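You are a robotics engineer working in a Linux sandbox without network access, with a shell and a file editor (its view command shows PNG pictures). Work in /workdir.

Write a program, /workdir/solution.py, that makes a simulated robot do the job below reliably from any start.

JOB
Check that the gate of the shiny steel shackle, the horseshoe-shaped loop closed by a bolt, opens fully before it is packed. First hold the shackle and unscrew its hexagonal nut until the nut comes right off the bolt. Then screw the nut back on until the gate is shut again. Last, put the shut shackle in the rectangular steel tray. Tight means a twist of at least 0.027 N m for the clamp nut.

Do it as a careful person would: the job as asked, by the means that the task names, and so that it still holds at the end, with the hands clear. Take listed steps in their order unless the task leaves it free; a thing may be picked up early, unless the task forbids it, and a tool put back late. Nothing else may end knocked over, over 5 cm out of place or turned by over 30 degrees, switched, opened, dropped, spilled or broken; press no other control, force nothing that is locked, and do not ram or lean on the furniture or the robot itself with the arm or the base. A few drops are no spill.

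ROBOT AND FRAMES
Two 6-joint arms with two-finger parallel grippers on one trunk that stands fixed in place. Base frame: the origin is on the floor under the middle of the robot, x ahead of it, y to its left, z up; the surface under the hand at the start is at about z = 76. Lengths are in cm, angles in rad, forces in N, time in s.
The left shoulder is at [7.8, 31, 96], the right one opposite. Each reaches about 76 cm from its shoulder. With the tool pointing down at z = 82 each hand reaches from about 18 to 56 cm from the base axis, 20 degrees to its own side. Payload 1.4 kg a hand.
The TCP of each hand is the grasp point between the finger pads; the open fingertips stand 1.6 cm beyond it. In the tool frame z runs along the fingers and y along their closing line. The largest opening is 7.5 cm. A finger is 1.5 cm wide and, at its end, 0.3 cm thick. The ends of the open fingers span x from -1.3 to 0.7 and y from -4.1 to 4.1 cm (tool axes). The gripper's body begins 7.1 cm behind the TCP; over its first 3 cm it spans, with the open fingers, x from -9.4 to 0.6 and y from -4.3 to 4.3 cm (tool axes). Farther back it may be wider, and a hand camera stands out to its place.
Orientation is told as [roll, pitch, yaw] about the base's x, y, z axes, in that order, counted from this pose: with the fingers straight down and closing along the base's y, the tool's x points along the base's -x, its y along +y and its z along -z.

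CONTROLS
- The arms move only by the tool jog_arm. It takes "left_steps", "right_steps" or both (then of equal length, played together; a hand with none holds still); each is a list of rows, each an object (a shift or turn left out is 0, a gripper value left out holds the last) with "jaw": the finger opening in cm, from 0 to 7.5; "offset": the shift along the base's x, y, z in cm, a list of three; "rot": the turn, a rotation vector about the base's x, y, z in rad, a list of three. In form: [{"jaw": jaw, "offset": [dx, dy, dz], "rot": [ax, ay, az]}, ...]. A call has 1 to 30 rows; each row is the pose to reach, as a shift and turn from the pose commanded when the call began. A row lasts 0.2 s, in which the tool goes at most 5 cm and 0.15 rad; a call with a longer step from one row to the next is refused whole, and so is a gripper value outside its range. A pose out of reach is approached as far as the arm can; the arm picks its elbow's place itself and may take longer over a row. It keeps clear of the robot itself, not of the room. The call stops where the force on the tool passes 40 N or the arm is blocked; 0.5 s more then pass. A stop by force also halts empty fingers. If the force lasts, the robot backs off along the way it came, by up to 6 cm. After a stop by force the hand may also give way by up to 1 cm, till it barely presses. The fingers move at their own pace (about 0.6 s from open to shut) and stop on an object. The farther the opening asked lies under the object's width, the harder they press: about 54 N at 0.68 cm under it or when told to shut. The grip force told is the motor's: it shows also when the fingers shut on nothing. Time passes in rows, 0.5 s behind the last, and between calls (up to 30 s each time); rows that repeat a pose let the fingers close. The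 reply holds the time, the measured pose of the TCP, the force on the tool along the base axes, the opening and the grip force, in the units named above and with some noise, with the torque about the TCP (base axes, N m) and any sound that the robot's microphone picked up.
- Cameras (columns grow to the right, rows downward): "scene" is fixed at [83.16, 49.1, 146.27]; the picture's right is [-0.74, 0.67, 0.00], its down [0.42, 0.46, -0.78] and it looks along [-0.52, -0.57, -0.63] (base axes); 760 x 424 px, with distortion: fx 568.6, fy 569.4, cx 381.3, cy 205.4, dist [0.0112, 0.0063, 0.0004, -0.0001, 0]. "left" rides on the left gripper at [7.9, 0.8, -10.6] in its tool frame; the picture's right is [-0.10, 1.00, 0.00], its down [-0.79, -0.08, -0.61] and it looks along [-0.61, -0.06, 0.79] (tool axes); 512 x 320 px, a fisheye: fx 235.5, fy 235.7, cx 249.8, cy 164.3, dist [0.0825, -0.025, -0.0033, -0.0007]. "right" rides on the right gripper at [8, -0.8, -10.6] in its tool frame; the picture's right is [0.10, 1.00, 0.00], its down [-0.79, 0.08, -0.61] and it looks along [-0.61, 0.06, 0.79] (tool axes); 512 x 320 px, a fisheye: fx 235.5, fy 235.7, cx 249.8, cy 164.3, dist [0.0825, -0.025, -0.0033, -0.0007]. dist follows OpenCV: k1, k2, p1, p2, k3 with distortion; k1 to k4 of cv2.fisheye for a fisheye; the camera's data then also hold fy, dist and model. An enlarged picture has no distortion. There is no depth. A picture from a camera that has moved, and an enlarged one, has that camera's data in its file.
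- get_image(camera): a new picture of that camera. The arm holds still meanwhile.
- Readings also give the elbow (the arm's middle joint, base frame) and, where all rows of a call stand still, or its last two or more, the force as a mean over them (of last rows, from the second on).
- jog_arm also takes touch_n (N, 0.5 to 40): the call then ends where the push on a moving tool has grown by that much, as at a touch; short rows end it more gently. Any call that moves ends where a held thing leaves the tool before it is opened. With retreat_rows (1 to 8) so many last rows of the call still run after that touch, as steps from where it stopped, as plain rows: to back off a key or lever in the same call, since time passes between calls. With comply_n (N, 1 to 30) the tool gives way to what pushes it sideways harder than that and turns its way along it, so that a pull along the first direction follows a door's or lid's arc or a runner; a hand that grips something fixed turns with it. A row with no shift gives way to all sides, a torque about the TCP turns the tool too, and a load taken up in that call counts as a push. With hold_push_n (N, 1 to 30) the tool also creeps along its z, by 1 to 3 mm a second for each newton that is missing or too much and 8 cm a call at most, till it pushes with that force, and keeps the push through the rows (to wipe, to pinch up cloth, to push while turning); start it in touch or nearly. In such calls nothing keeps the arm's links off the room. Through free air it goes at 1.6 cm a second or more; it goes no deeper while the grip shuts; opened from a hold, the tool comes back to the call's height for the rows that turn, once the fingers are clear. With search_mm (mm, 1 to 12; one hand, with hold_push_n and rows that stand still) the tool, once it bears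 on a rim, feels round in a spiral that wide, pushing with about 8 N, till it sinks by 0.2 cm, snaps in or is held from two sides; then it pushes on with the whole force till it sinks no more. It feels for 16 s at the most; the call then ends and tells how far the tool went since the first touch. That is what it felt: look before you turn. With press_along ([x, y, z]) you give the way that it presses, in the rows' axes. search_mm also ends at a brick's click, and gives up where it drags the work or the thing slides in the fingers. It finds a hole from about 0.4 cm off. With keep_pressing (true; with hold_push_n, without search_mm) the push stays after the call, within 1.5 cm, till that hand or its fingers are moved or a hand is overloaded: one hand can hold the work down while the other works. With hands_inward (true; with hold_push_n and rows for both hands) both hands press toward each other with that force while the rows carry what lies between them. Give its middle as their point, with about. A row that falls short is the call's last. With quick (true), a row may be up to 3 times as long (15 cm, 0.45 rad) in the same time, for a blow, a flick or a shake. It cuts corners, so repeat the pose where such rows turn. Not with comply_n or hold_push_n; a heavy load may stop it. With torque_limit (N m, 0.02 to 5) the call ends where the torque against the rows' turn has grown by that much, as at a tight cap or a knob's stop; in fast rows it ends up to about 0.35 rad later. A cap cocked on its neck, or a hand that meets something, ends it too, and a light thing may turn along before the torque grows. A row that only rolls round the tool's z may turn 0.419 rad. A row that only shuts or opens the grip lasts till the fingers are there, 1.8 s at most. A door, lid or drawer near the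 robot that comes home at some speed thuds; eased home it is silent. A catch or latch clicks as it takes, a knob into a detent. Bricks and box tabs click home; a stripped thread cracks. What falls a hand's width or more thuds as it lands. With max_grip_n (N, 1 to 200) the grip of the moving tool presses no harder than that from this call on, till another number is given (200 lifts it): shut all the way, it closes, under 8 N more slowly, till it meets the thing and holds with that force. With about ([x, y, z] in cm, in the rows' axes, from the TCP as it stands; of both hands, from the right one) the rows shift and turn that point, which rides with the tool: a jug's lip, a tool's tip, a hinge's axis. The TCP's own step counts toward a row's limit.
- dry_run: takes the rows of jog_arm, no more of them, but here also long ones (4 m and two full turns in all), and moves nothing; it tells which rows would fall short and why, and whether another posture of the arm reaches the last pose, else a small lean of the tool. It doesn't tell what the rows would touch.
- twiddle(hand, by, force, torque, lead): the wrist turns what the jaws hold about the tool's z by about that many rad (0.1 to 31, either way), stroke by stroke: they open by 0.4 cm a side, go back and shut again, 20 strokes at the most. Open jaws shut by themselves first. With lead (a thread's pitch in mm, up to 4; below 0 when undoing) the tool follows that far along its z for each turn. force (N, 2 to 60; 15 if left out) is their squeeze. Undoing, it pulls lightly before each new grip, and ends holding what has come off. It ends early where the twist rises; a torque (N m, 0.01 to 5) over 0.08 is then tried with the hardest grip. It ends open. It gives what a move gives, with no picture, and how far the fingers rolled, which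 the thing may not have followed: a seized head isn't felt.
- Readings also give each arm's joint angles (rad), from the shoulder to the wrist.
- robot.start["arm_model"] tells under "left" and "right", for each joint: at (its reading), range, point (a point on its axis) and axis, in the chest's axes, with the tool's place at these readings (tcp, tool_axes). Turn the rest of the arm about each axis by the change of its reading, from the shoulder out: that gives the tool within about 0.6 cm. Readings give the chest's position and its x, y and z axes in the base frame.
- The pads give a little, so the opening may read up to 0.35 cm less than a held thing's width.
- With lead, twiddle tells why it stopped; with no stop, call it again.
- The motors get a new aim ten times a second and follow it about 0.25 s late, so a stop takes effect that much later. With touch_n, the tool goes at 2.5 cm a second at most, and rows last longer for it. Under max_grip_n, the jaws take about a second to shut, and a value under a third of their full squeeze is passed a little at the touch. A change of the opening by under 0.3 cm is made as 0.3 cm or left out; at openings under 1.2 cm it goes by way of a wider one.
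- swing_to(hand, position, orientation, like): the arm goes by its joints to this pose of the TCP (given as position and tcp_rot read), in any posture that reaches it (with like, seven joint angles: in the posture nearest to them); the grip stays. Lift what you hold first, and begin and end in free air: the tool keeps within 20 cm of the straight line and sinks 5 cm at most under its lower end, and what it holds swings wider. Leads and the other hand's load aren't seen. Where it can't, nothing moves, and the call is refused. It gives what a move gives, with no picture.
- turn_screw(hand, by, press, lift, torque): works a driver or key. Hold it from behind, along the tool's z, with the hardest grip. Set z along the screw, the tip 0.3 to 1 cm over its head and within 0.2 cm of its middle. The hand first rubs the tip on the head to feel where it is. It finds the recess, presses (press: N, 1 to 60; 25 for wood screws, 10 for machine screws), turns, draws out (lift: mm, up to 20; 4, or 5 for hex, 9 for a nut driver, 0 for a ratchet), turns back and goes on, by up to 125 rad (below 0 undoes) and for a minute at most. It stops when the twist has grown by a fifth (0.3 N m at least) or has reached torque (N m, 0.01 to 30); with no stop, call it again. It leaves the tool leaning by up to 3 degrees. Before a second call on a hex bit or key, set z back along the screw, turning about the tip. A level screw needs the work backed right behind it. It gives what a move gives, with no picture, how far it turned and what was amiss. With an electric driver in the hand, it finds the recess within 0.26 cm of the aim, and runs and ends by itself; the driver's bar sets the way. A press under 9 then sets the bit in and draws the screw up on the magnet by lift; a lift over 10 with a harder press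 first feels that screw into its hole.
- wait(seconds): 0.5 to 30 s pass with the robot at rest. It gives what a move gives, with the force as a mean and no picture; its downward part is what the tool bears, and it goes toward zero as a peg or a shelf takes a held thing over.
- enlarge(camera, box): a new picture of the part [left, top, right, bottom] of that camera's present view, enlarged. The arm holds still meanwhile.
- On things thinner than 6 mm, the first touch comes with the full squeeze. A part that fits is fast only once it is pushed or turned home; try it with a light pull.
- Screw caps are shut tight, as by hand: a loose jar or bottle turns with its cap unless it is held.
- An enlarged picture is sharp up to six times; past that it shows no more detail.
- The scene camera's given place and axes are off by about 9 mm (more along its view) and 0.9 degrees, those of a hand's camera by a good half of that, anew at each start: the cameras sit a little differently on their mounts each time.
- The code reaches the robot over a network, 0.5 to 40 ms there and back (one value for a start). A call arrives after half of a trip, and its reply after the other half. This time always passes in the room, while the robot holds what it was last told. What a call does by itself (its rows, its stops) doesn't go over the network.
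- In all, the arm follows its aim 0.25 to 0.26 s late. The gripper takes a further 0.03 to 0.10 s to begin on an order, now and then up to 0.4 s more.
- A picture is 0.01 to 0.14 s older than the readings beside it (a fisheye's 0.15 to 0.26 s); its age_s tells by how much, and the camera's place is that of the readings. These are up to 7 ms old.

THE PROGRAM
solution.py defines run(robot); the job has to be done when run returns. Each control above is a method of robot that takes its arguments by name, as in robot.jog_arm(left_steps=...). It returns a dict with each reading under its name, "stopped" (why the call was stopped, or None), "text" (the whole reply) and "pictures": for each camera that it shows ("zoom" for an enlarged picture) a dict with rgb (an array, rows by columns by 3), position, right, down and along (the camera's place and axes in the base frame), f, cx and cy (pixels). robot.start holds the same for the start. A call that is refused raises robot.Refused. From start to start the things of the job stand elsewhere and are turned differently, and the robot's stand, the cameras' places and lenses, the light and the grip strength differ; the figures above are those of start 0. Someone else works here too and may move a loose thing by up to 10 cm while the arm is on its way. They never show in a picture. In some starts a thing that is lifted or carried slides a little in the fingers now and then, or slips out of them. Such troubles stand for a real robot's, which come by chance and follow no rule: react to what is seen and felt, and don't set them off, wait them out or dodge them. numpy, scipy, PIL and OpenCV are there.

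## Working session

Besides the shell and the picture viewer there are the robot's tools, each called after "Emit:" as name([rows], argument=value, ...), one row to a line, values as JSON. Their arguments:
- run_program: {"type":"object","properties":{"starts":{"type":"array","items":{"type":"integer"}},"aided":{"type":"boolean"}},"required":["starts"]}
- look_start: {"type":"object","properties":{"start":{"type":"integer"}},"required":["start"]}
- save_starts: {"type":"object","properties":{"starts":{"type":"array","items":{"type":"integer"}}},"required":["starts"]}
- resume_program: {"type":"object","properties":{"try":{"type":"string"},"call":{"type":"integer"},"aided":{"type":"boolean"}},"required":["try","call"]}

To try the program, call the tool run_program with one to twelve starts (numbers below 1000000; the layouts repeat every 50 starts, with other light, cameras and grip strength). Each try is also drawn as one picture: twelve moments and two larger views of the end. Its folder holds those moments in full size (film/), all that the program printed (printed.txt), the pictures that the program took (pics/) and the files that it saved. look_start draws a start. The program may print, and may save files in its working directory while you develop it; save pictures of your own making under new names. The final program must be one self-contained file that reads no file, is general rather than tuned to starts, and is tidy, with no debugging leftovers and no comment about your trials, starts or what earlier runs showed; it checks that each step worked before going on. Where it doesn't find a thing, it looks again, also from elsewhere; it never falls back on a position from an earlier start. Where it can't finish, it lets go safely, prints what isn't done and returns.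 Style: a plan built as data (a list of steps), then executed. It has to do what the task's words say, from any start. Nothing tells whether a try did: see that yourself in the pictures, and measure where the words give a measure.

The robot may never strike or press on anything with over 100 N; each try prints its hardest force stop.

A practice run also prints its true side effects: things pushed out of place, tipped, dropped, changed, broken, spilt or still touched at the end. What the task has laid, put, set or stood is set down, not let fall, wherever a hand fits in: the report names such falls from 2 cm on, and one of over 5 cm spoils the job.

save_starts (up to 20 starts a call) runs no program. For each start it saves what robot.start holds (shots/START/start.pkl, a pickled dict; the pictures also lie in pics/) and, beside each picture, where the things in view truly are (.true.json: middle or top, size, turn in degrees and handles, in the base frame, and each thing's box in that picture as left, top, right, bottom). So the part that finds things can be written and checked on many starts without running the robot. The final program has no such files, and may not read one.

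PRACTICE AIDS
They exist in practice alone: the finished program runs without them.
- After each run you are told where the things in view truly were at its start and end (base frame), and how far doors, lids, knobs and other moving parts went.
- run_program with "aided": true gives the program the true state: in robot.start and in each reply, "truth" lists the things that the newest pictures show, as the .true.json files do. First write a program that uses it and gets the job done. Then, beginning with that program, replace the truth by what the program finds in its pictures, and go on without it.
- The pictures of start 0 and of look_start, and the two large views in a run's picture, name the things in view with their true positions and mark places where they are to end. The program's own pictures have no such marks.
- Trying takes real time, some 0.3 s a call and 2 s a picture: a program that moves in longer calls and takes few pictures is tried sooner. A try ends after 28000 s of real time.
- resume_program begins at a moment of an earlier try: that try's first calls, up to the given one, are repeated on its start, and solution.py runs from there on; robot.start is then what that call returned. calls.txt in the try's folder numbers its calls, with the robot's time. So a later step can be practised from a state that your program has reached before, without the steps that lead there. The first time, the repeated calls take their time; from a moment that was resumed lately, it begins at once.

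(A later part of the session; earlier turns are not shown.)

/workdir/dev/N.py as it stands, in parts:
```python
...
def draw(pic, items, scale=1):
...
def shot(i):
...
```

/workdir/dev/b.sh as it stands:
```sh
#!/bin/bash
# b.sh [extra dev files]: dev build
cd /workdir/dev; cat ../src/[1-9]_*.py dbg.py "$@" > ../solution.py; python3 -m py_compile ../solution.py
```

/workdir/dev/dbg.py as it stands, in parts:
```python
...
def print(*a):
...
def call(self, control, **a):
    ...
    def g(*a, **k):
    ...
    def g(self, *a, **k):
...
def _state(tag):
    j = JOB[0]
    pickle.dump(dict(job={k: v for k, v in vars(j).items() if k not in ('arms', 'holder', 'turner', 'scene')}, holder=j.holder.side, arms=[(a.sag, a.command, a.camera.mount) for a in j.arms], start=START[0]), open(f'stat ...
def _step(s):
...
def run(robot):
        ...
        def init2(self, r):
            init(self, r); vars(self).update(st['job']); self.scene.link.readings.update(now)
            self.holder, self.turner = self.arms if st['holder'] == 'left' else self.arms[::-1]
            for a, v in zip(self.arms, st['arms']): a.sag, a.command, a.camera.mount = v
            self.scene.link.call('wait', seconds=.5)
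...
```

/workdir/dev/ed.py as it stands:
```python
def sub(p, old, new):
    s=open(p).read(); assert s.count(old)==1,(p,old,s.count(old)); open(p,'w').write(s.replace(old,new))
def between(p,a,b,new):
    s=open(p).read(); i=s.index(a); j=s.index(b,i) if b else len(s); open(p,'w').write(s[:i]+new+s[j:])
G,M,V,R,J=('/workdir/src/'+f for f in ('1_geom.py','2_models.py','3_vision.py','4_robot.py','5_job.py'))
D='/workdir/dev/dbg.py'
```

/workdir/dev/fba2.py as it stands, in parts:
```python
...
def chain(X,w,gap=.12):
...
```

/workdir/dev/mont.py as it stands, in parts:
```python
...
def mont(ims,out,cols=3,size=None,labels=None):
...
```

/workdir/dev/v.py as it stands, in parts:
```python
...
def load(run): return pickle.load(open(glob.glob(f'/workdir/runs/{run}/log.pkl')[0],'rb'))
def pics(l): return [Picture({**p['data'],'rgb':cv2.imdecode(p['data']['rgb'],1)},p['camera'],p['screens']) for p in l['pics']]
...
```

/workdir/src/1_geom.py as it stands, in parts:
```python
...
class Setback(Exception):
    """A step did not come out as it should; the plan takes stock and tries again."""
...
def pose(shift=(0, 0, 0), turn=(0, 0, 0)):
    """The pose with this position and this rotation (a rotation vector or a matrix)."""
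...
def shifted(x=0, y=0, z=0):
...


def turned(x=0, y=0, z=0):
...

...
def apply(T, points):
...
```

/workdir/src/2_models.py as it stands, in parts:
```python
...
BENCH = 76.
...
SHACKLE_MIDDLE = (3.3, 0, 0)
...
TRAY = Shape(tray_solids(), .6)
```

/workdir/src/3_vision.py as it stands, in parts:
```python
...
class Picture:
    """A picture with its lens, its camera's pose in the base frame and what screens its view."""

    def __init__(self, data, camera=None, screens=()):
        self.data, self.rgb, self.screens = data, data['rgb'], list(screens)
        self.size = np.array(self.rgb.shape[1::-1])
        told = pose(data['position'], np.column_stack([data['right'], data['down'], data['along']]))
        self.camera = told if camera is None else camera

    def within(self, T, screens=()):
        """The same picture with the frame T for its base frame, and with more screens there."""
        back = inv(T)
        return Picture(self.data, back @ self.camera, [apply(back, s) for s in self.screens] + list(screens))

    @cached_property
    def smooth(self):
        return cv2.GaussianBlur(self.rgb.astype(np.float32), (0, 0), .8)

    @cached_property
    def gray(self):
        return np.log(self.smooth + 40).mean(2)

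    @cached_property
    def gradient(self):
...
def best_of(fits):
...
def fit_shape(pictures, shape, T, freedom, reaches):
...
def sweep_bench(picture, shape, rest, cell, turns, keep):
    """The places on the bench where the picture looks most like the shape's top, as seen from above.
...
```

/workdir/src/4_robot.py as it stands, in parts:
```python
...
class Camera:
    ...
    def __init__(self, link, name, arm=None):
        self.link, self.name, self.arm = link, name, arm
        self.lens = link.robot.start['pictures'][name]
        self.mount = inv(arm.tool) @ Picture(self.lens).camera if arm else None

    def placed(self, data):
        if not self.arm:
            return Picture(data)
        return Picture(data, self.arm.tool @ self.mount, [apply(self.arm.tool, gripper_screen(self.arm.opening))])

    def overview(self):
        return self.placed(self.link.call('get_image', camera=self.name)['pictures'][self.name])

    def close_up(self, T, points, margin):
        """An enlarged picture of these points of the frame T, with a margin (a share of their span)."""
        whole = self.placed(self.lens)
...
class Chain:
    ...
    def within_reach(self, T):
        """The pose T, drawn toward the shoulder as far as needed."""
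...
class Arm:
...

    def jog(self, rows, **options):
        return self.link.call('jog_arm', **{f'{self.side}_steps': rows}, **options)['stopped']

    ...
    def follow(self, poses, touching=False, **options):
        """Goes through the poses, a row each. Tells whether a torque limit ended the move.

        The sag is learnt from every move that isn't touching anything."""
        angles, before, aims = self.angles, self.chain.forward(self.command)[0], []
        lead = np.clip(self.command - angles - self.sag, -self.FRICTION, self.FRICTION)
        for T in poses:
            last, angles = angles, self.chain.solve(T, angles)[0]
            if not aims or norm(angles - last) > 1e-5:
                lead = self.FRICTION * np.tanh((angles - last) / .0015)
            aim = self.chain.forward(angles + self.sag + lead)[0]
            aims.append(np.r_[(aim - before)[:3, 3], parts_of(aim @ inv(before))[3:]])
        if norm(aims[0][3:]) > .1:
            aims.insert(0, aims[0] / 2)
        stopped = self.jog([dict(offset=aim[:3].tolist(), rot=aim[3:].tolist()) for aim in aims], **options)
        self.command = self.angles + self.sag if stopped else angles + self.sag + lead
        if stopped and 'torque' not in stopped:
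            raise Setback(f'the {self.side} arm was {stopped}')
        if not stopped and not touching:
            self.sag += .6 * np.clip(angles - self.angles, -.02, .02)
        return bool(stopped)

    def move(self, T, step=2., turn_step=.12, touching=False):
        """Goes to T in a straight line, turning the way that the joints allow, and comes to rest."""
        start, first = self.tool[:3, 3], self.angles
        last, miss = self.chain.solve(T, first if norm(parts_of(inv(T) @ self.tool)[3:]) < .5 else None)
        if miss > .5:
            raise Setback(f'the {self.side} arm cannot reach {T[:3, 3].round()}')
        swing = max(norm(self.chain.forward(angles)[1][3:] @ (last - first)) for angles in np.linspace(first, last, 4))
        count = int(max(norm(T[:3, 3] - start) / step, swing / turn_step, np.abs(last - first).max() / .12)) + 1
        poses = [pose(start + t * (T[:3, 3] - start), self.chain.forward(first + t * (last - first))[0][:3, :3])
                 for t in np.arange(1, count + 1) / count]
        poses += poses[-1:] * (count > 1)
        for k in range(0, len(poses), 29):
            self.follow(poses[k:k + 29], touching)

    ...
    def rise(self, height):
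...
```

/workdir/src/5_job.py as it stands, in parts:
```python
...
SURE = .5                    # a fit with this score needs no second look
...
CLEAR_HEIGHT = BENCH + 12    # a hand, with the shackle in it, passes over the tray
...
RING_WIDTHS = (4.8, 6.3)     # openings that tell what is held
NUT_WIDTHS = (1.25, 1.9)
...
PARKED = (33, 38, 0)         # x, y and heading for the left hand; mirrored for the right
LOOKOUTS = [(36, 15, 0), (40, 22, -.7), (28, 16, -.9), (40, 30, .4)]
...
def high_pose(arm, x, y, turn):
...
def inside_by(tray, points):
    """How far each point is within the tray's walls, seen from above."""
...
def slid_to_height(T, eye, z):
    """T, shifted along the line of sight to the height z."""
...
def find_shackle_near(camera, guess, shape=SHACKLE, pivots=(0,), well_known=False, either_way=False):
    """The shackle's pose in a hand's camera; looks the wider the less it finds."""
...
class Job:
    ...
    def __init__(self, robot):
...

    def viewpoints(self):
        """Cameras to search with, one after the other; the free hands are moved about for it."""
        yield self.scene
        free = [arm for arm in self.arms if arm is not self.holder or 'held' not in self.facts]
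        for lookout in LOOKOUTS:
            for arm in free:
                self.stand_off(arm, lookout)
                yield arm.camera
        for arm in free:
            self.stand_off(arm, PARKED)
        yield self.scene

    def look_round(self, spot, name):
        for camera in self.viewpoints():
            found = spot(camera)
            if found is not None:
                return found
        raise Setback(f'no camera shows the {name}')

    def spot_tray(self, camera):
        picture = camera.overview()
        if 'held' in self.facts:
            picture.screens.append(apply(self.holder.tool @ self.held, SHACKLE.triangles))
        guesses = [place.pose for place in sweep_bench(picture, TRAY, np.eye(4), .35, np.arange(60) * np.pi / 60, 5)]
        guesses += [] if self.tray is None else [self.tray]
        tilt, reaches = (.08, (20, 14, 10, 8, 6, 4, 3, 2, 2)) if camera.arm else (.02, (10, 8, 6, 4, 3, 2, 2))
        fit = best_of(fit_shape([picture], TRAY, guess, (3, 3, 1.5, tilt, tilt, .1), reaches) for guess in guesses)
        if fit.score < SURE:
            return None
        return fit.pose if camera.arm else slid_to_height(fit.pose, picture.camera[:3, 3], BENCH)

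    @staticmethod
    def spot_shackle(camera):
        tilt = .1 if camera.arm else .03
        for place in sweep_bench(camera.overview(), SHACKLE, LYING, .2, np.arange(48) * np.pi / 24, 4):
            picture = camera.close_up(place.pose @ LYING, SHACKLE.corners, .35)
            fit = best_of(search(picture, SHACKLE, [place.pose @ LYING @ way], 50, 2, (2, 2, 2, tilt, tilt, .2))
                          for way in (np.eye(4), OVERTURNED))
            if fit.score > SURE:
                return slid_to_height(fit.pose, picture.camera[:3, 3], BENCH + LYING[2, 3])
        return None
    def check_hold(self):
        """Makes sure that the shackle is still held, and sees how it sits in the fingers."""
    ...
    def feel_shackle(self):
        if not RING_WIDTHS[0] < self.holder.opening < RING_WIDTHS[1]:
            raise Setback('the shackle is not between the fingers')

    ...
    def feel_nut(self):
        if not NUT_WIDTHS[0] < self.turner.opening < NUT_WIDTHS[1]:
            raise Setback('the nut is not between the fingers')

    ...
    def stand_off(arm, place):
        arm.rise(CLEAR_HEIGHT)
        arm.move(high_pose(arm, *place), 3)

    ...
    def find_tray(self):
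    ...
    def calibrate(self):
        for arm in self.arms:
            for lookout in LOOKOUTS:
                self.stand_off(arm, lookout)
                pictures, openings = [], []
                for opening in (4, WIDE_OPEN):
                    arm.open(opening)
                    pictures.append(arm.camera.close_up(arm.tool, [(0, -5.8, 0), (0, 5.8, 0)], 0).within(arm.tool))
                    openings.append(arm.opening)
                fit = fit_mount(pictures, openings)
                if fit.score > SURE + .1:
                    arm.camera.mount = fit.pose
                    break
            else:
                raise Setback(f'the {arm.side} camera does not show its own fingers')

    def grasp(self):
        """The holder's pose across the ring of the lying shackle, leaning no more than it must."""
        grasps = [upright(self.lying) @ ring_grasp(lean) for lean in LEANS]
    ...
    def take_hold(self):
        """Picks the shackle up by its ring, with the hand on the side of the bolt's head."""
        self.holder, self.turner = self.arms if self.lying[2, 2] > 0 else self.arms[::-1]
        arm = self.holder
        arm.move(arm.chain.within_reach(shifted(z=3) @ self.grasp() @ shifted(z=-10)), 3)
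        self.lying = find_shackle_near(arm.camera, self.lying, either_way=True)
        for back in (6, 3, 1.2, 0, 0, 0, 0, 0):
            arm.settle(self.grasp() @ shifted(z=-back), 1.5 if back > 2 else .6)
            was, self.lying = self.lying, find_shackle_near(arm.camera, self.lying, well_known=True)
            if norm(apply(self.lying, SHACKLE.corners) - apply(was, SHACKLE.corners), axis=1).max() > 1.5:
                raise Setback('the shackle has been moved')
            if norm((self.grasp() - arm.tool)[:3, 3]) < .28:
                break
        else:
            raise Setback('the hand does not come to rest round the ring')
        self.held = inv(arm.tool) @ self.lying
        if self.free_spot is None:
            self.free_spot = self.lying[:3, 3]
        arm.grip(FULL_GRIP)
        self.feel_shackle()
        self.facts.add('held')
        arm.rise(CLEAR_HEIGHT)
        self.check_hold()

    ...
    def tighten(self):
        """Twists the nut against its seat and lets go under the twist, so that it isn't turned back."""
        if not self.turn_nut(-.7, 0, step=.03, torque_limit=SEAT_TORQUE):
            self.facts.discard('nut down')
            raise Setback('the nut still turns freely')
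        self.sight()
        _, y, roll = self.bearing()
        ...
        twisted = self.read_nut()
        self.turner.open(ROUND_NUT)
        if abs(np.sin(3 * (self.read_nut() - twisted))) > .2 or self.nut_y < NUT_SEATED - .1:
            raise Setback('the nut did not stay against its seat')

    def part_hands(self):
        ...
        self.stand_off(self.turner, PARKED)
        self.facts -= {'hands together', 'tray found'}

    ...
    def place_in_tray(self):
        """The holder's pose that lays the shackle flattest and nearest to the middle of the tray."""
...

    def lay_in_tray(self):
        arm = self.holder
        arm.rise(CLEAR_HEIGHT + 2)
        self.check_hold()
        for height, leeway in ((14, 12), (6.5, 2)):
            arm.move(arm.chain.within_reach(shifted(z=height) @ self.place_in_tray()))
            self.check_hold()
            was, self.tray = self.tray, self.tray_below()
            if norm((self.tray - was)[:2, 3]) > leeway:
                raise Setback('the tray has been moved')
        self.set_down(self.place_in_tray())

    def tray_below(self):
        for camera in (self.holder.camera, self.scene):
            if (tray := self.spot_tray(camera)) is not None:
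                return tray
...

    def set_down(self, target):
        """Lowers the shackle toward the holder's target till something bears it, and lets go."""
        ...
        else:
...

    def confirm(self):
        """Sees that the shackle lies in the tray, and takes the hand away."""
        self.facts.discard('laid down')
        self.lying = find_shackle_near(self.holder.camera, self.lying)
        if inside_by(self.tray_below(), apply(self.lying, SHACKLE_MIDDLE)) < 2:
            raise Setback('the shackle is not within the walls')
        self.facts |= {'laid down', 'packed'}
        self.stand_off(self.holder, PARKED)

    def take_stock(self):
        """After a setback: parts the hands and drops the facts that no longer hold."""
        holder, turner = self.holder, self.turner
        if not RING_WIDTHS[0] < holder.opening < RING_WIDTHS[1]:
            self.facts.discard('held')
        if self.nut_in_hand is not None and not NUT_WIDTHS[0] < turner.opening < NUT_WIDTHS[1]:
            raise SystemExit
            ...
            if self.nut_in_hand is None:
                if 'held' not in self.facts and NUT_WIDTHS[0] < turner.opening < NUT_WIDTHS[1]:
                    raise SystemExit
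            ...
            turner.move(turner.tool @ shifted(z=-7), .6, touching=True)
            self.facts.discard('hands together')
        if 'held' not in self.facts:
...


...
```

```bash
cd /workdir/dev; cat > t14.py <<'E'
from v import *
rng=np.random.default_rng(0)
for r in (0,2,3,4,5,8,9,10,11,12,13):
    L=load(f'028_start{r}'); st,t=shot(r); T=shifted(*t['steel tray']['centre'][:2],76)@turned(z=np.radians(t['steel tray']['yaw']))
    seen=set()
    for i,l in enumerate(L):
        if l['kind']!='tray' or i==0: continue
        p=pics(l)[0]; key=tuple(p.camera[:3,3].round()); hand=p.data.get('model')=='fisheye'
        if key in seen and hand: continue
        seen.add(key); t0=time.time()
        if 'find_tray' in l['who'] or not hand:
            p.screens=[]
            tilt, reaches = (.08, (20, 14, 10, 8, 6, 4, 3, 2, 2)) if hand else (.02, (10, 8, 6, 4, 3, 2, 2))
            fs=[fit_shape([p],TRAY,g.pose,(3,3,1.5,tilt,tilt,.1),reaches) for g in sweep_bench(p, TRAY, np.eye(4), .35, np.arange(60) * np.pi / 60, 5)]
        else:
            G=pose(rng.uniform(-2,2,3)*[1,1,0])@T
            fs=[fit_shape([p],TRAY,G@shifted(x,y),(3,3,1,.04,.04,.06),(20,14,10,8,6,4,3,2,2)) for x in (-3,0,3) for y in (-3,0,3)]
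        e=np.array([norm((f.pose-T)[:2,3]) for f in fs]); s=np.array([f.score for f in fs]); b=best_of(fs); d=np.array([norm((f.pose-b.pose)[:2,3]) for f in fs])
        print(r,i,l['who'][:12],'hand' if hand else 'scene',f'{b.score:.2f}',(b.pose-T)[:3,3].round(1),'n',(d<.7).sum(),'other',np.max(s[d>1.5],initial=0).round(2),round(time.time()-t0,1))
E
python3 t14.py; grep -B8 'within the walls' ../runs/028_start8/log.txt | cut -c1-200;  tail -3 ../runs/028_start8/log.txt; tail -8 ../runs/028_start8/calls.txt
```

```text
0 122 find_tray/lo scene 0.46 [ 0.8  0.1 -0.9] n 1 other 0.36 0.4
0 123 find_tray/lo hand 0.70 [ 0.1  0.  -1.3] n 1 other 0.61 0.4
0 126 lay_in_tray/ hand 0.64 [-1.1 -2.9  0.4] n 1 other 0.42 0.2
2 107 find_tray/lo scene 0.54 [-2.4  0.6 -2. ] n 1 other 0.41 0.4
2 110 lay_in_tray/ hand 0.54 [-0.5 -2.6  0.1] n 1 other 0.39 0.2
3 116 find_tray/lo scene 0.63 [-3.9 -4.9 -4.6] n 1 other 0.54 0.4
3 119 lay_in_tray/ hand 0.54 [-0.5 -0.7  0.3] n 1 other 0.38 0.2
4 127 find_tray/lo scene 0.74 [-1.3  0.7 -0.4] n 1 other 0.6 0.4
4 130 lay_in_tray/ hand 0.56 [-0.4 -2.6  0.8] n 1 other 0.36 0.2
4 131 lay_in_tray/ scene 0.66 [-1.3  0.7 -0.4] n 1 other 0.54 0.4
4 133 lay_in_tray/ hand 0.59 [-0.5 -1.8  0.9] n 1 other 0.46 0.2
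5 121 find_tray/lo scene 0.54 [-0.7 -1.6 -1.5] n 1 other 0.5 0.4
5 125 lay_in_tray/ hand 0.33 [ 0.2 -0.7 -0.4] n 2 other 0.24 0.2
8 109 find_tray/lo scene 0.42 [17.5 21.1 -1.4] n 1 other 0.34 0.4
8 110 find_tray/lo hand 0.63 [ 1.4  1.3 -0. ] n 1 other 0.4 0.4
8 113 lay_in_tray/ hand 0.39 [-0.1 -2.2  0. ] n 2 other 0.25 0.2
8 114 lay_in_tray/ scene 0.63 [-0.  -1.2  0.2] n 1 other 0.52 0.4
8 116 lay_in_tray/ hand 0.43 [-0.2 -1.8  0.3] n 1 other 0.29 0.2
8 117 lay_in_tray/ scene 0.64 [-0.1 -1.3  0.2] n 1 other 0.52 0.4
8 119 confirm/tray hand 0.50 [-0.2 -0.4  0.5] n 1 other 0.32 0.2
9 121 find_tray/lo scene 0.71 [ 0.7  1.1 -1.6] n 1 other 0.51 0.4
9 124 lay_in_tray/ hand 0.61 [-0.  -1.6  0.5] n 2 other 0.51 0.2
9 126 lay_in_tray/ hand 0.42 [-0.2 -3.3 -0.1] n 2 other 0.36 0.2
10 132 find_tray/lo scene 0.76 [-1.1 -0.2 -3.3] n 1 other 0.58 0.4
10 135 lay_in_tray/ hand 0.59 [-0.1 -0.2 -0.1] n 2 other 0.38 0.2
10 137 lay_in_tray/ hand 0.53 [-0.1 -0.4 -0.1] n 4 other 0.31 0.2
10 139 confirm/tray hand 0.64 [-0.2 -0.2 -0.1] n 2 other 0.44 0.2
11 125 find_tray/lo scene 0.59 [-2.1 -3.2 -2.4] n 1 other 0.56 0.4
11 128 lay_in_tray/ hand 0.34 [-0.5 -1.4 -0.2] n 2 other 0.24 0.2
12 151 find_tray/lo scene 0.62 [-2.6 -2.2 -1.6] n 1 other 0.49 0.4
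12 154 lay_in_tray/ hand 0.46 [ 0.6 -4.8  0.9] n 1 other 0.42 0.2
12 155 lay_in_tray/ scene 0.67 [-1.9 -1.7 -1. ] n 1 other 0.48 0.4
12 157 lay_in_tray/ hand 0.36 [-1.4 -0.1  0.4] n 2 other 0.28 0.2
13 119 find_tray/lo scene 0.64 [-2.6 -1.7 -0.3] n 2 other 0.55 0.4
13 122 lay_in_tray/ hand 0.61 [-1.  -0.9  0. ] n 2 other 0.43 0.2
13 124 lay_in_tray/ hand 0.50 [-0.4 -0.4  0.1] n 1 other 0.47 0.2
13 125 lay_in_tray/ scene 0.67 [-3.2 -2.4 -0.8] n 1 other 0.57 0.4
13 127 confirm/tray hand 0.67 [-1.  -0.8  0.1] n 4 other 0.47 0.2
[300 545.4]    >> ['left hand out of reach, approached as far as the arm can: row 1 (row 1: the arm would meet the other arm; short by 0.9 cm and 0.035 rad)']
[301 546.1]    >> ['left hand out of reach, approached as far as the arm can: row 1 (row 1: the arm would meet the other arm; short by 0.5 cm and 0.017 rad)']
[302 546.8]    >> ['left hand out of reach, approached as far as the arm can: row 1 (row 1: the arm would meet the other arm; short by 0.4 cm and 0.017 rad)']
[310 558.0]    >> ['left hand out of reach, approached as far as the arm can: row 5 (row 5: the arm would meet the other arm; short by 0.7 cm and 0.0 rad)']
[310 558.0] Done: lay the shackle in the tray.
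[310 558.0] STEP see that it lies in the tray
[311 558.0]   #118 confirm 110 0.68 d [ 0.095  0.254 -0.16   0.046 -0.036  0.011]
[312 558.0]   #119 TRAY left 0.57 [ 54.082 -36.529  75.116  -0.013  -0.1     1.616]
[312 558.0] Could not see that it lies in the tray: the shackle is not within the walls.
[312 558.0]   #119 TRAY left 0.57 [ 54.082 -36.529  75.116  -0.013  -0.1     1.616]
[312 558.0] Could not see that it lies in the tray: the shackle is not within the walls.
[314 562.7] real 691 cpu 21
307 553.9 s jog_arm
308 555.6 s jog_arm
309 556.5 s jog_arm
310 558.0 s jog_arm
311 558.1 s enlarge
312 559.0 s get_image
313 560.4 s jog_arm
314 562.7 s jog_arm
```

```bash
cd /workdir/dev; cat > t14.py <<'E'
from v import *
rng=np.random.default_rng(0); ims=[];lab=[]
for r in (0,2,3,4,5,8,9,10,11,12,13):
    L=load(f'028_start{r}'); st,t=shot(r); T=shifted(*t['steel tray']['centre'][:2],76)@turned(z=np.radians(t['steel tray']['yaw']))
    seen=set()
    for i,l in enumerate(L):
        if l['kind']!='tray' or i==0: continue
        p=pics(l)[0]; key=tuple(p.camera[:3,3].round()); hand=p.data.get('model')=='fisheye'
        if key in seen or not hand or 'find_tray' in l['who']: continue
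        seen.add(key); o=''
        for k in range(3):
            G=pose(rng.uniform(-2,2,3)*[1,1,0])@T
            fs=[fit_shape([p],TRAY,G@shifted(x,y),(3,3,1.5,.06,.06,.08),(14,10,8,6,4,3,2,2)) for x in np.arange(-4.5,5,1.5) for y in np.arange(-4.5,5,1.5)]
            s=np.array([f.score for f in fs]); b=best_of(fs); d=np.array([norm((f.pose-b.pose)[:2,3]) for f in fs])
            o+=f' | {b.score:.2f} {(b.pose-T)[:2,3].round(1)} n{(d<.7).sum()} {np.max(s[d>1.5],initial=0):.2f}'
        print(r,i,o)
        if b.score<.52: ims.append(draw(p,[(TRAY,b.pose)]));lab.append(f'{r} {i} {b.score:.2f}')
mont(ims[:9],'../pics/m.png',3,480,lab)
E
python3 t14.py
```

```text
0 126  | 0.64 [-0.4 -1.9] n3 0.62 | 0.64 [-0.4 -1.9] n2 0.62 | 0.65 [-1.2 -3.1] n2 0.60
2 110  | 0.55 [-0.5 -2.6] n3 0.39 | 0.56 [-0.6 -2.8] n6 0.40 | 0.55 [-0.5 -2.6] n6 0.39
3 119  | 0.54 [-0.5 -0.7] n3 0.39 | 0.54 [-0.5 -0.7] n3 0.42 | 0.54 [-0.5 -0.7] n3 0.42
4 130  | 0.56 [-0.4 -2.6] n3 0.38 | 0.56 [-0.4 -2.6] n2 0.45 | 0.56 [-0.4 -2.6] n3 0.38
4 133  | 0.59 [-0.5 -1.8] n4 0.49 | 0.58 [-0.6 -1.9] n3 0.46 | 0.54 [-0.5 -1.9] n1 0.46
5 125  | 0.36 [ 4.8 -4.3] n2 0.33 | 0.33 [ 0.2 -0.7] n5 0.33 | 0.33 [ 0.2 -0.6] n6 0.33
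8 113  | 0.39 [-0.1 -2.5] n5 0.39 | 0.39 [-0.3 -5. ] n1 0.38 | 0.39 [-0.3 -5. ] n2 0.39
8 116  | 0.45 [-0.1 -1. ] n3 0.38 | 0.45 [-0.1 -0.9] n4 0.33 | 0.45 [-0.1 -0.9] n3 0.39
8 119  | 0.50 [-0.2 -0.4] n2 0.49 | 0.50 [-0.2 -0.4] n2 0.50 | 0.50 [-0.2 -0.4] n6 0.49
9 124  | 0.62 [-0.  -1.6] n4 0.61 | 0.62 [-0.  -1.6] n6 0.60 | 0.62 [-0.  -1.6] n4 0.61
9 126  | 0.41 [-0.1 -3.2] n4 0.38 | 0.44 [ 0.  -1.4] n2 0.42 | 0.45 [-0.2 -1.4] n2 0.42
10 135  | 0.59 [-0.1 -0.2] n4 0.52 | 0.59 [-0.1 -0.2] n4 0.39 | 0.59 [-0.1 -0.2] n4 0.47
10 137  | 0.56 [-0.1 -0.2] n3 0.50 | 0.55 [-0.1 -0.2] n4 0.50 | 0.57 [-1.2 -2.1] n3 0.54
10 139  | 0.64 [-0.2 -0.2] n4 0.49 | 0.64 [-0.2 -0.2] n6 0.49 | 0.64 [-0.2 -0.2] n8 0.49
11 128  | 0.33 [ 1.3 -6.3] n2 0.32 | 0.32 [-0.3 -1.2] n8 0.25 | 0.33 [ 1.3 -6.3] n1 0.32
12 154  | 0.42 [ 0.6 -2.5] n2 0.41 | 0.50 [ 0.3 -4.2] n2 0.47 | 0.42 [ 0.6 -2.5] n2 0.35
12 157  | 0.36 [-1.5 -0.1] n7 0.36 | 0.51 [ 0.7 -5.1] n1 0.50 | 0.37 [ 2.  -3.9] n2 0.37
13 122  | 0.61 [-1.  -0.9] n7 0.48 | 0.61 [-1.  -0.9] n6 0.51 | 0.61 [-1.  -0.9] n7 0.51
13 124  | 0.50 [-0.4 -0.4] n2 0.38 | 0.50 [-0.4 -0.4] n2 0.49 | 0.50 [-0.4 -0.4] n2 0.47
13 127  | 0.67 [-1.  -0.8] n7 0.53 | 0.67 [-1.  -0.8] n7 0.49 | 0.67 [-1.  -0.8] n6 0.49
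```

View /workdir/pics/m.png

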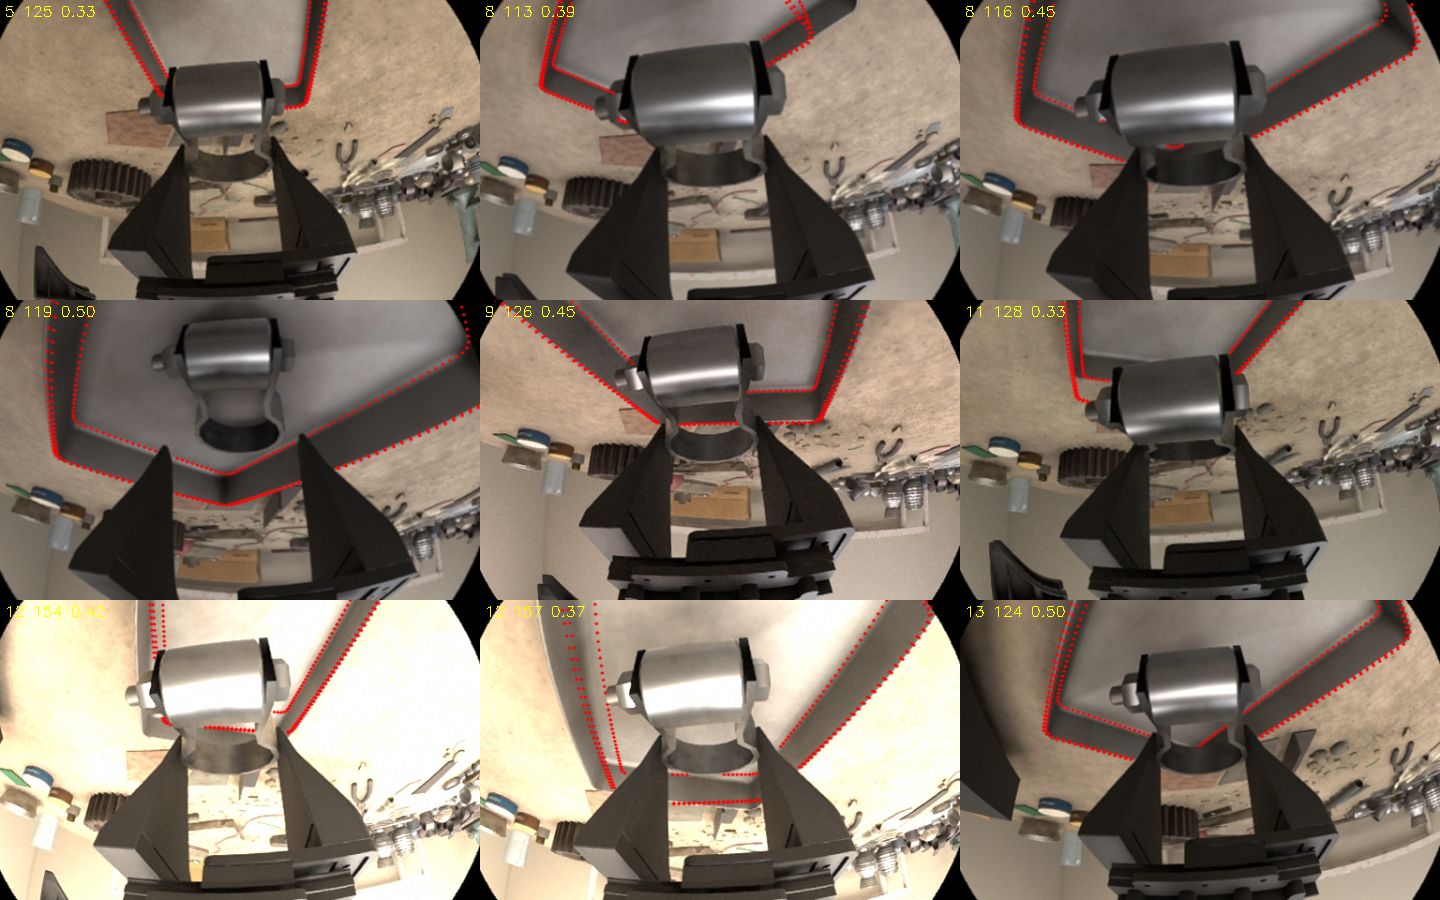

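View /workdir/runs/028_start8/film.png

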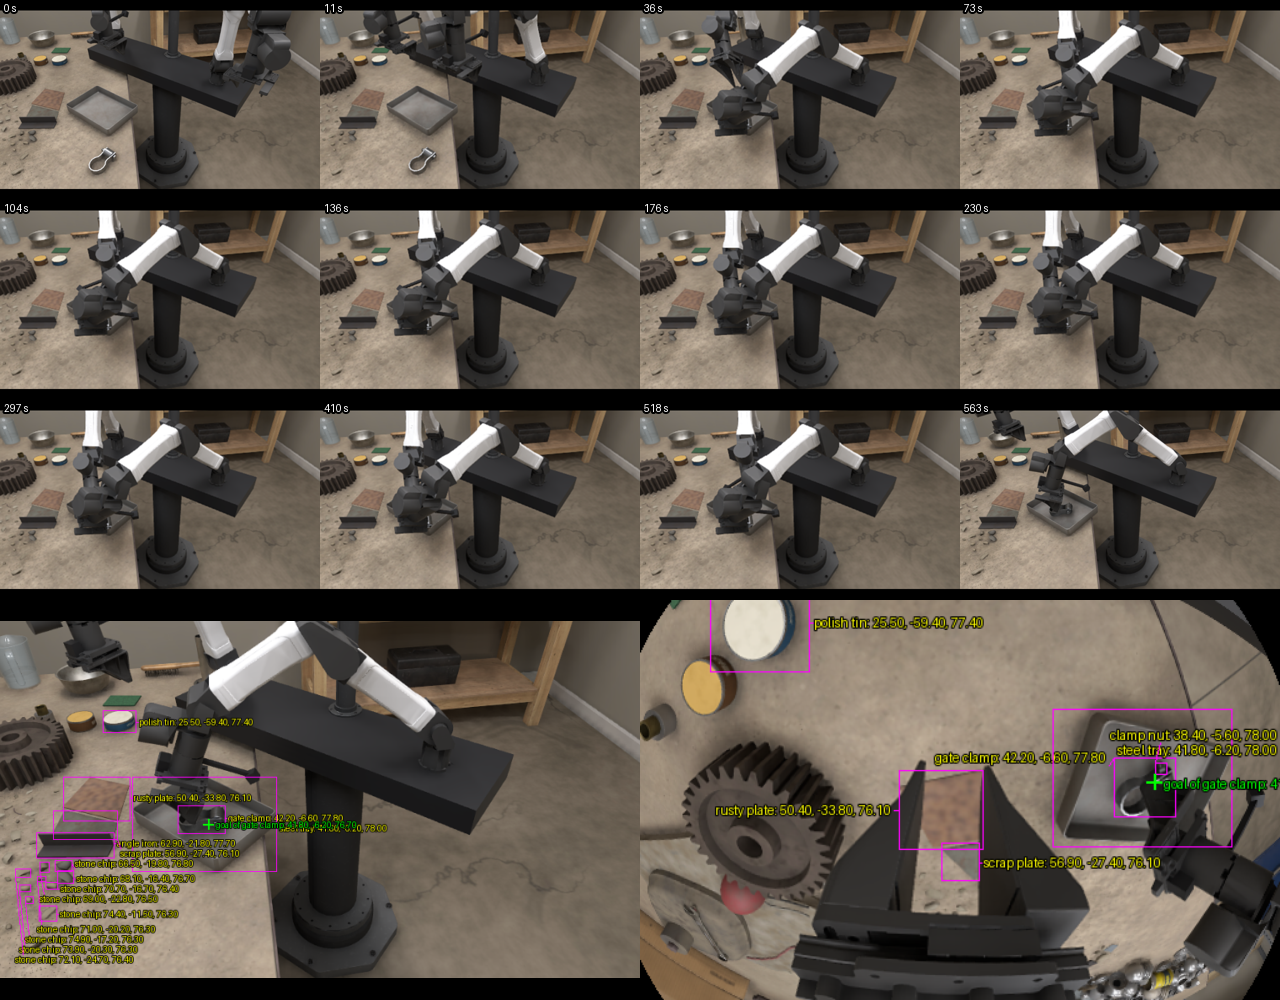

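```bash
cd /workdir/dev && python3 - <<'E'
from ed import *
# robot
sub(R,"""        self.mount = inv(arm.tool) @ Picture(self.lens).camera if arm else None

    def placed(self, data):
        if not self.arm:
            return Picture(data)
""","""        told = pose(self.lens['position'], np.column_stack([self.lens[axis] for axis in ('right', 'down', 'along')]))
        self.mount = inv(arm.tool) @ told if arm else told

    def placed(self, data):
        if not self.arm:
            return Picture(data, self.mount)
""")
between(V,"    def __init__(self, data, camera=None","    @cached_property\n    def smooth",'''    def __init__(self, data, camera, screens=()):
        self.data, self.rgb, self.camera, self.screens = data, data['rgb'], camera, screens
        self.size = np.array(self.rgb.shape[1::-1])

''')
sub(V,"its camera's pose in the base frame and","its camera's pose and")
sub(R,"""    def overview(self):
        return self.placed(self.link.call('get_image', camera=self.name)['pictures'][self.name])
""","""    def overview(self):
        \"\"\"The whole view. It has no screens, so that nothing is found behind the fingers.\"\"\"
        picture = self.placed(self.link.call('get_image', camera=self.name)['pictures'][self.name])
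        return Picture(picture.data, picture.camera)
""")
sub(R,"**{f'{self.side}_steps': rows}, **options)['stopped']","**{f'{self.side}_steps': rows}, **options)")
between(R,"        stopped = self.jog(","    def move(self",'''        reply = self.jog([dict(offset=aim[:3].tolist(), rot=aim[3:].tolist()) for aim in aims], **options)
        stopped, fell_short = reply['stopped'], 'out of reach' in reply['text']
        if stopped or fell_short:
            self.command = self.angles + self.sag
        else:
            self.command = angles + self.sag + lead
            self.sag += 0 if touching else .6 * np.clip(angles - self.angles, -.02, .02)
        if stopped and 'torque' not in stopped:
            raise Setback(f'the {self.side} arm was {stopped}')
        if fell_short and np.abs(angles - self.angles).max() > .15:
            raise Setback(f'the {self.side} arm fell short of its aim')
        return bool(stopped)

''')
sub(R,"    def jog(self, rows","""    def holds(self, widths):
        return widths[0] < self.opening < widths[1]

    def jog(self, rows""")
# job
between(J,"    def viewpoints","    @staticmethod\n    def spot_shackle",'''    def look_round(self, spot, name):
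        """What spot(camera) finds; the free hands are moved about till some camera shows it."""
        free = [arm for arm in self.arms if arm is not self.holder or 'held' not in self.facts]
        found = spot(self.scene)
        for lookout, arm in product(LOOKOUTS, free):
            if found is None:
                self.stand_off(arm, lookout)
                found = spot(arm.camera)
                self.stand_off(arm, PARKED)
            if found is None:
                found = spot(self.scene)
        if found is None:
            raise Setback(f'no camera shows the {name}')
        return found

    def spot_tray(self, camera):
        picture = camera.overview()
        guesses = [place.pose for place in sweep_bench(picture, TRAY, np.eye(4), .35, np.arange(60) * np.pi / 60, 8)]
        guesses += [] if self.tray is None else [self.tray]
        tilt, reaches = (.08, (20, 14, 10, 8, 6, 4, 3, 2, 2)) if camera.arm else (.02, (10, 8, 6, 4, 3, 2, 2))
        fit = best_of(fit_shape([picture], TRAY, guess, (3, 3, 1.5, tilt, tilt, .1), reaches) for guess in guesses)
        return slid_to_height(fit.pose, picture.camera[:3, 3], BENCH) if fit.score > SURE + .05 else None

''')
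sub(J,"if not RING_WIDTHS[0] < self.holder.opening < RING_WIDTHS[1]:","if not self.holder.holds(RING_WIDTHS):")
sub(J,"if not NUT_WIDTHS[0] < self.turner.opening < NUT_WIDTHS[1]:","if not self.turner.holds(NUT_WIDTHS):")
sub(J,"arm.move(high_pose(arm, *place), 3)","arm.move(arm.chain.within_reach(high_pose(arm, *place)), 3)")
sub(J,"""                    pictures.append(arm.camera.close_up(arm.tool, [(0, -5.8, 0), (0, 5.8, 0)], 0).within(arm.tool))
""","""                    picture = arm.camera.close_up(arm.tool, [(0, -5.8, 0), (0, 5.8, 0)], 0)
                    pictures.append(Picture(picture.data, arm.camera.mount))
""")
sub(J,"""            else:
                raise Setback(f'the {arm.side} camera does not show its own fingers')
""","""            else:
                raise Setback(f'the {arm.side} camera does not show its own fingers')
            self.stand_off(arm, PARKED)
""")
sub(J,"""either_way=True)
""","""either_way=True)
        by_scene = self.spot_shackle(self.scene)
""")
sub(J,"""        if self.free_spot is None:
""","""        if by_scene is not None and norm(error := (self.lying - by_scene)[:2, 3]) < 6:
            self.scene.mount = shifted(*error) @ self.scene.mount
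        if self.free_spot is None:
""")
sub(J,"> .2 or self.nut_y","> .35 or self.nut_y")
sub(J,"self.facts -= {'hands together', 'tray found'}","self.facts.discard('hands together')")
between(J,"    def lay_in_tray","    def set_down",'''    def lay_in_tray(self):
        """Carries the shackle over the tray, following that if it has been moved, and sets it down."""
        arm = self.holder
        arm.rise(CLEAR_HEIGHT)
        self.check_hold()
        for _ in range(5):
            arm.move(arm.chain.within_reach(shifted(z=8) @ self.place_in_tray()))
            self.check_hold()
            was = self.tray
            self.find_tray()
            if norm((self.tray - was)[:2, 3]) < 1.5:
                return self.set_down(self.place_in_tray())
        raise Setback('the tray does not stay in one place')

''')
between(J,"    def confirm(self)","    def take_stock",'''    def confirm(self):
        """Takes the hand away and sees that the shackle lies in the tray."""
        self.facts.discard('laid down')
        self.lying = find_shackle_near(self.holder.camera, self.lying)
        self.stand_off(self.holder, PARKED)
        self.find_tray()
        if inside_by(self.tray, apply(self.lying, SHACKLE_MIDDLE)) < 2 or abs(self.lying[2, 2]) < .97:
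            raise Setback('the shackle does not lie flat within the walls')
        self.facts.add('laid down')

''')
sub(J,"if not RING_WIDTHS[0] < holder.opening < RING_WIDTHS[1]:","if not holder.holds(RING_WIDTHS):")
sub(J,"not NUT_WIDTHS[0] < turner.opening < NUT_WIDTHS[1]:","not turner.holds(NUT_WIDTHS):")
sub(J,"and NUT_WIDTHS[0] < turner.opening < NUT_WIDTHS[1]:","and turner.holds(NUT_WIDTHS):")
sub(D,"holder=j.holder.side,","holder=j.holder.side, scene=j.scene.mount,")
sub(D,"self.scene.link.readings.update(now)","self.scene.link.readings.update(now); self.scene.mount = st.get('scene', self.scene.mount)")
E
cat > x7.py <<'E'
PLAN = [s for s in PLAN if s.gives not in ('nut loose', 'gate opened', 'nut on', 'nut down')]
PLAN = [s._replace(action=lambda j: None) if s.gives == 'nut tight' else s for s in PLAN]
E
./b.sh x7.py
```

```text
(no output)
```

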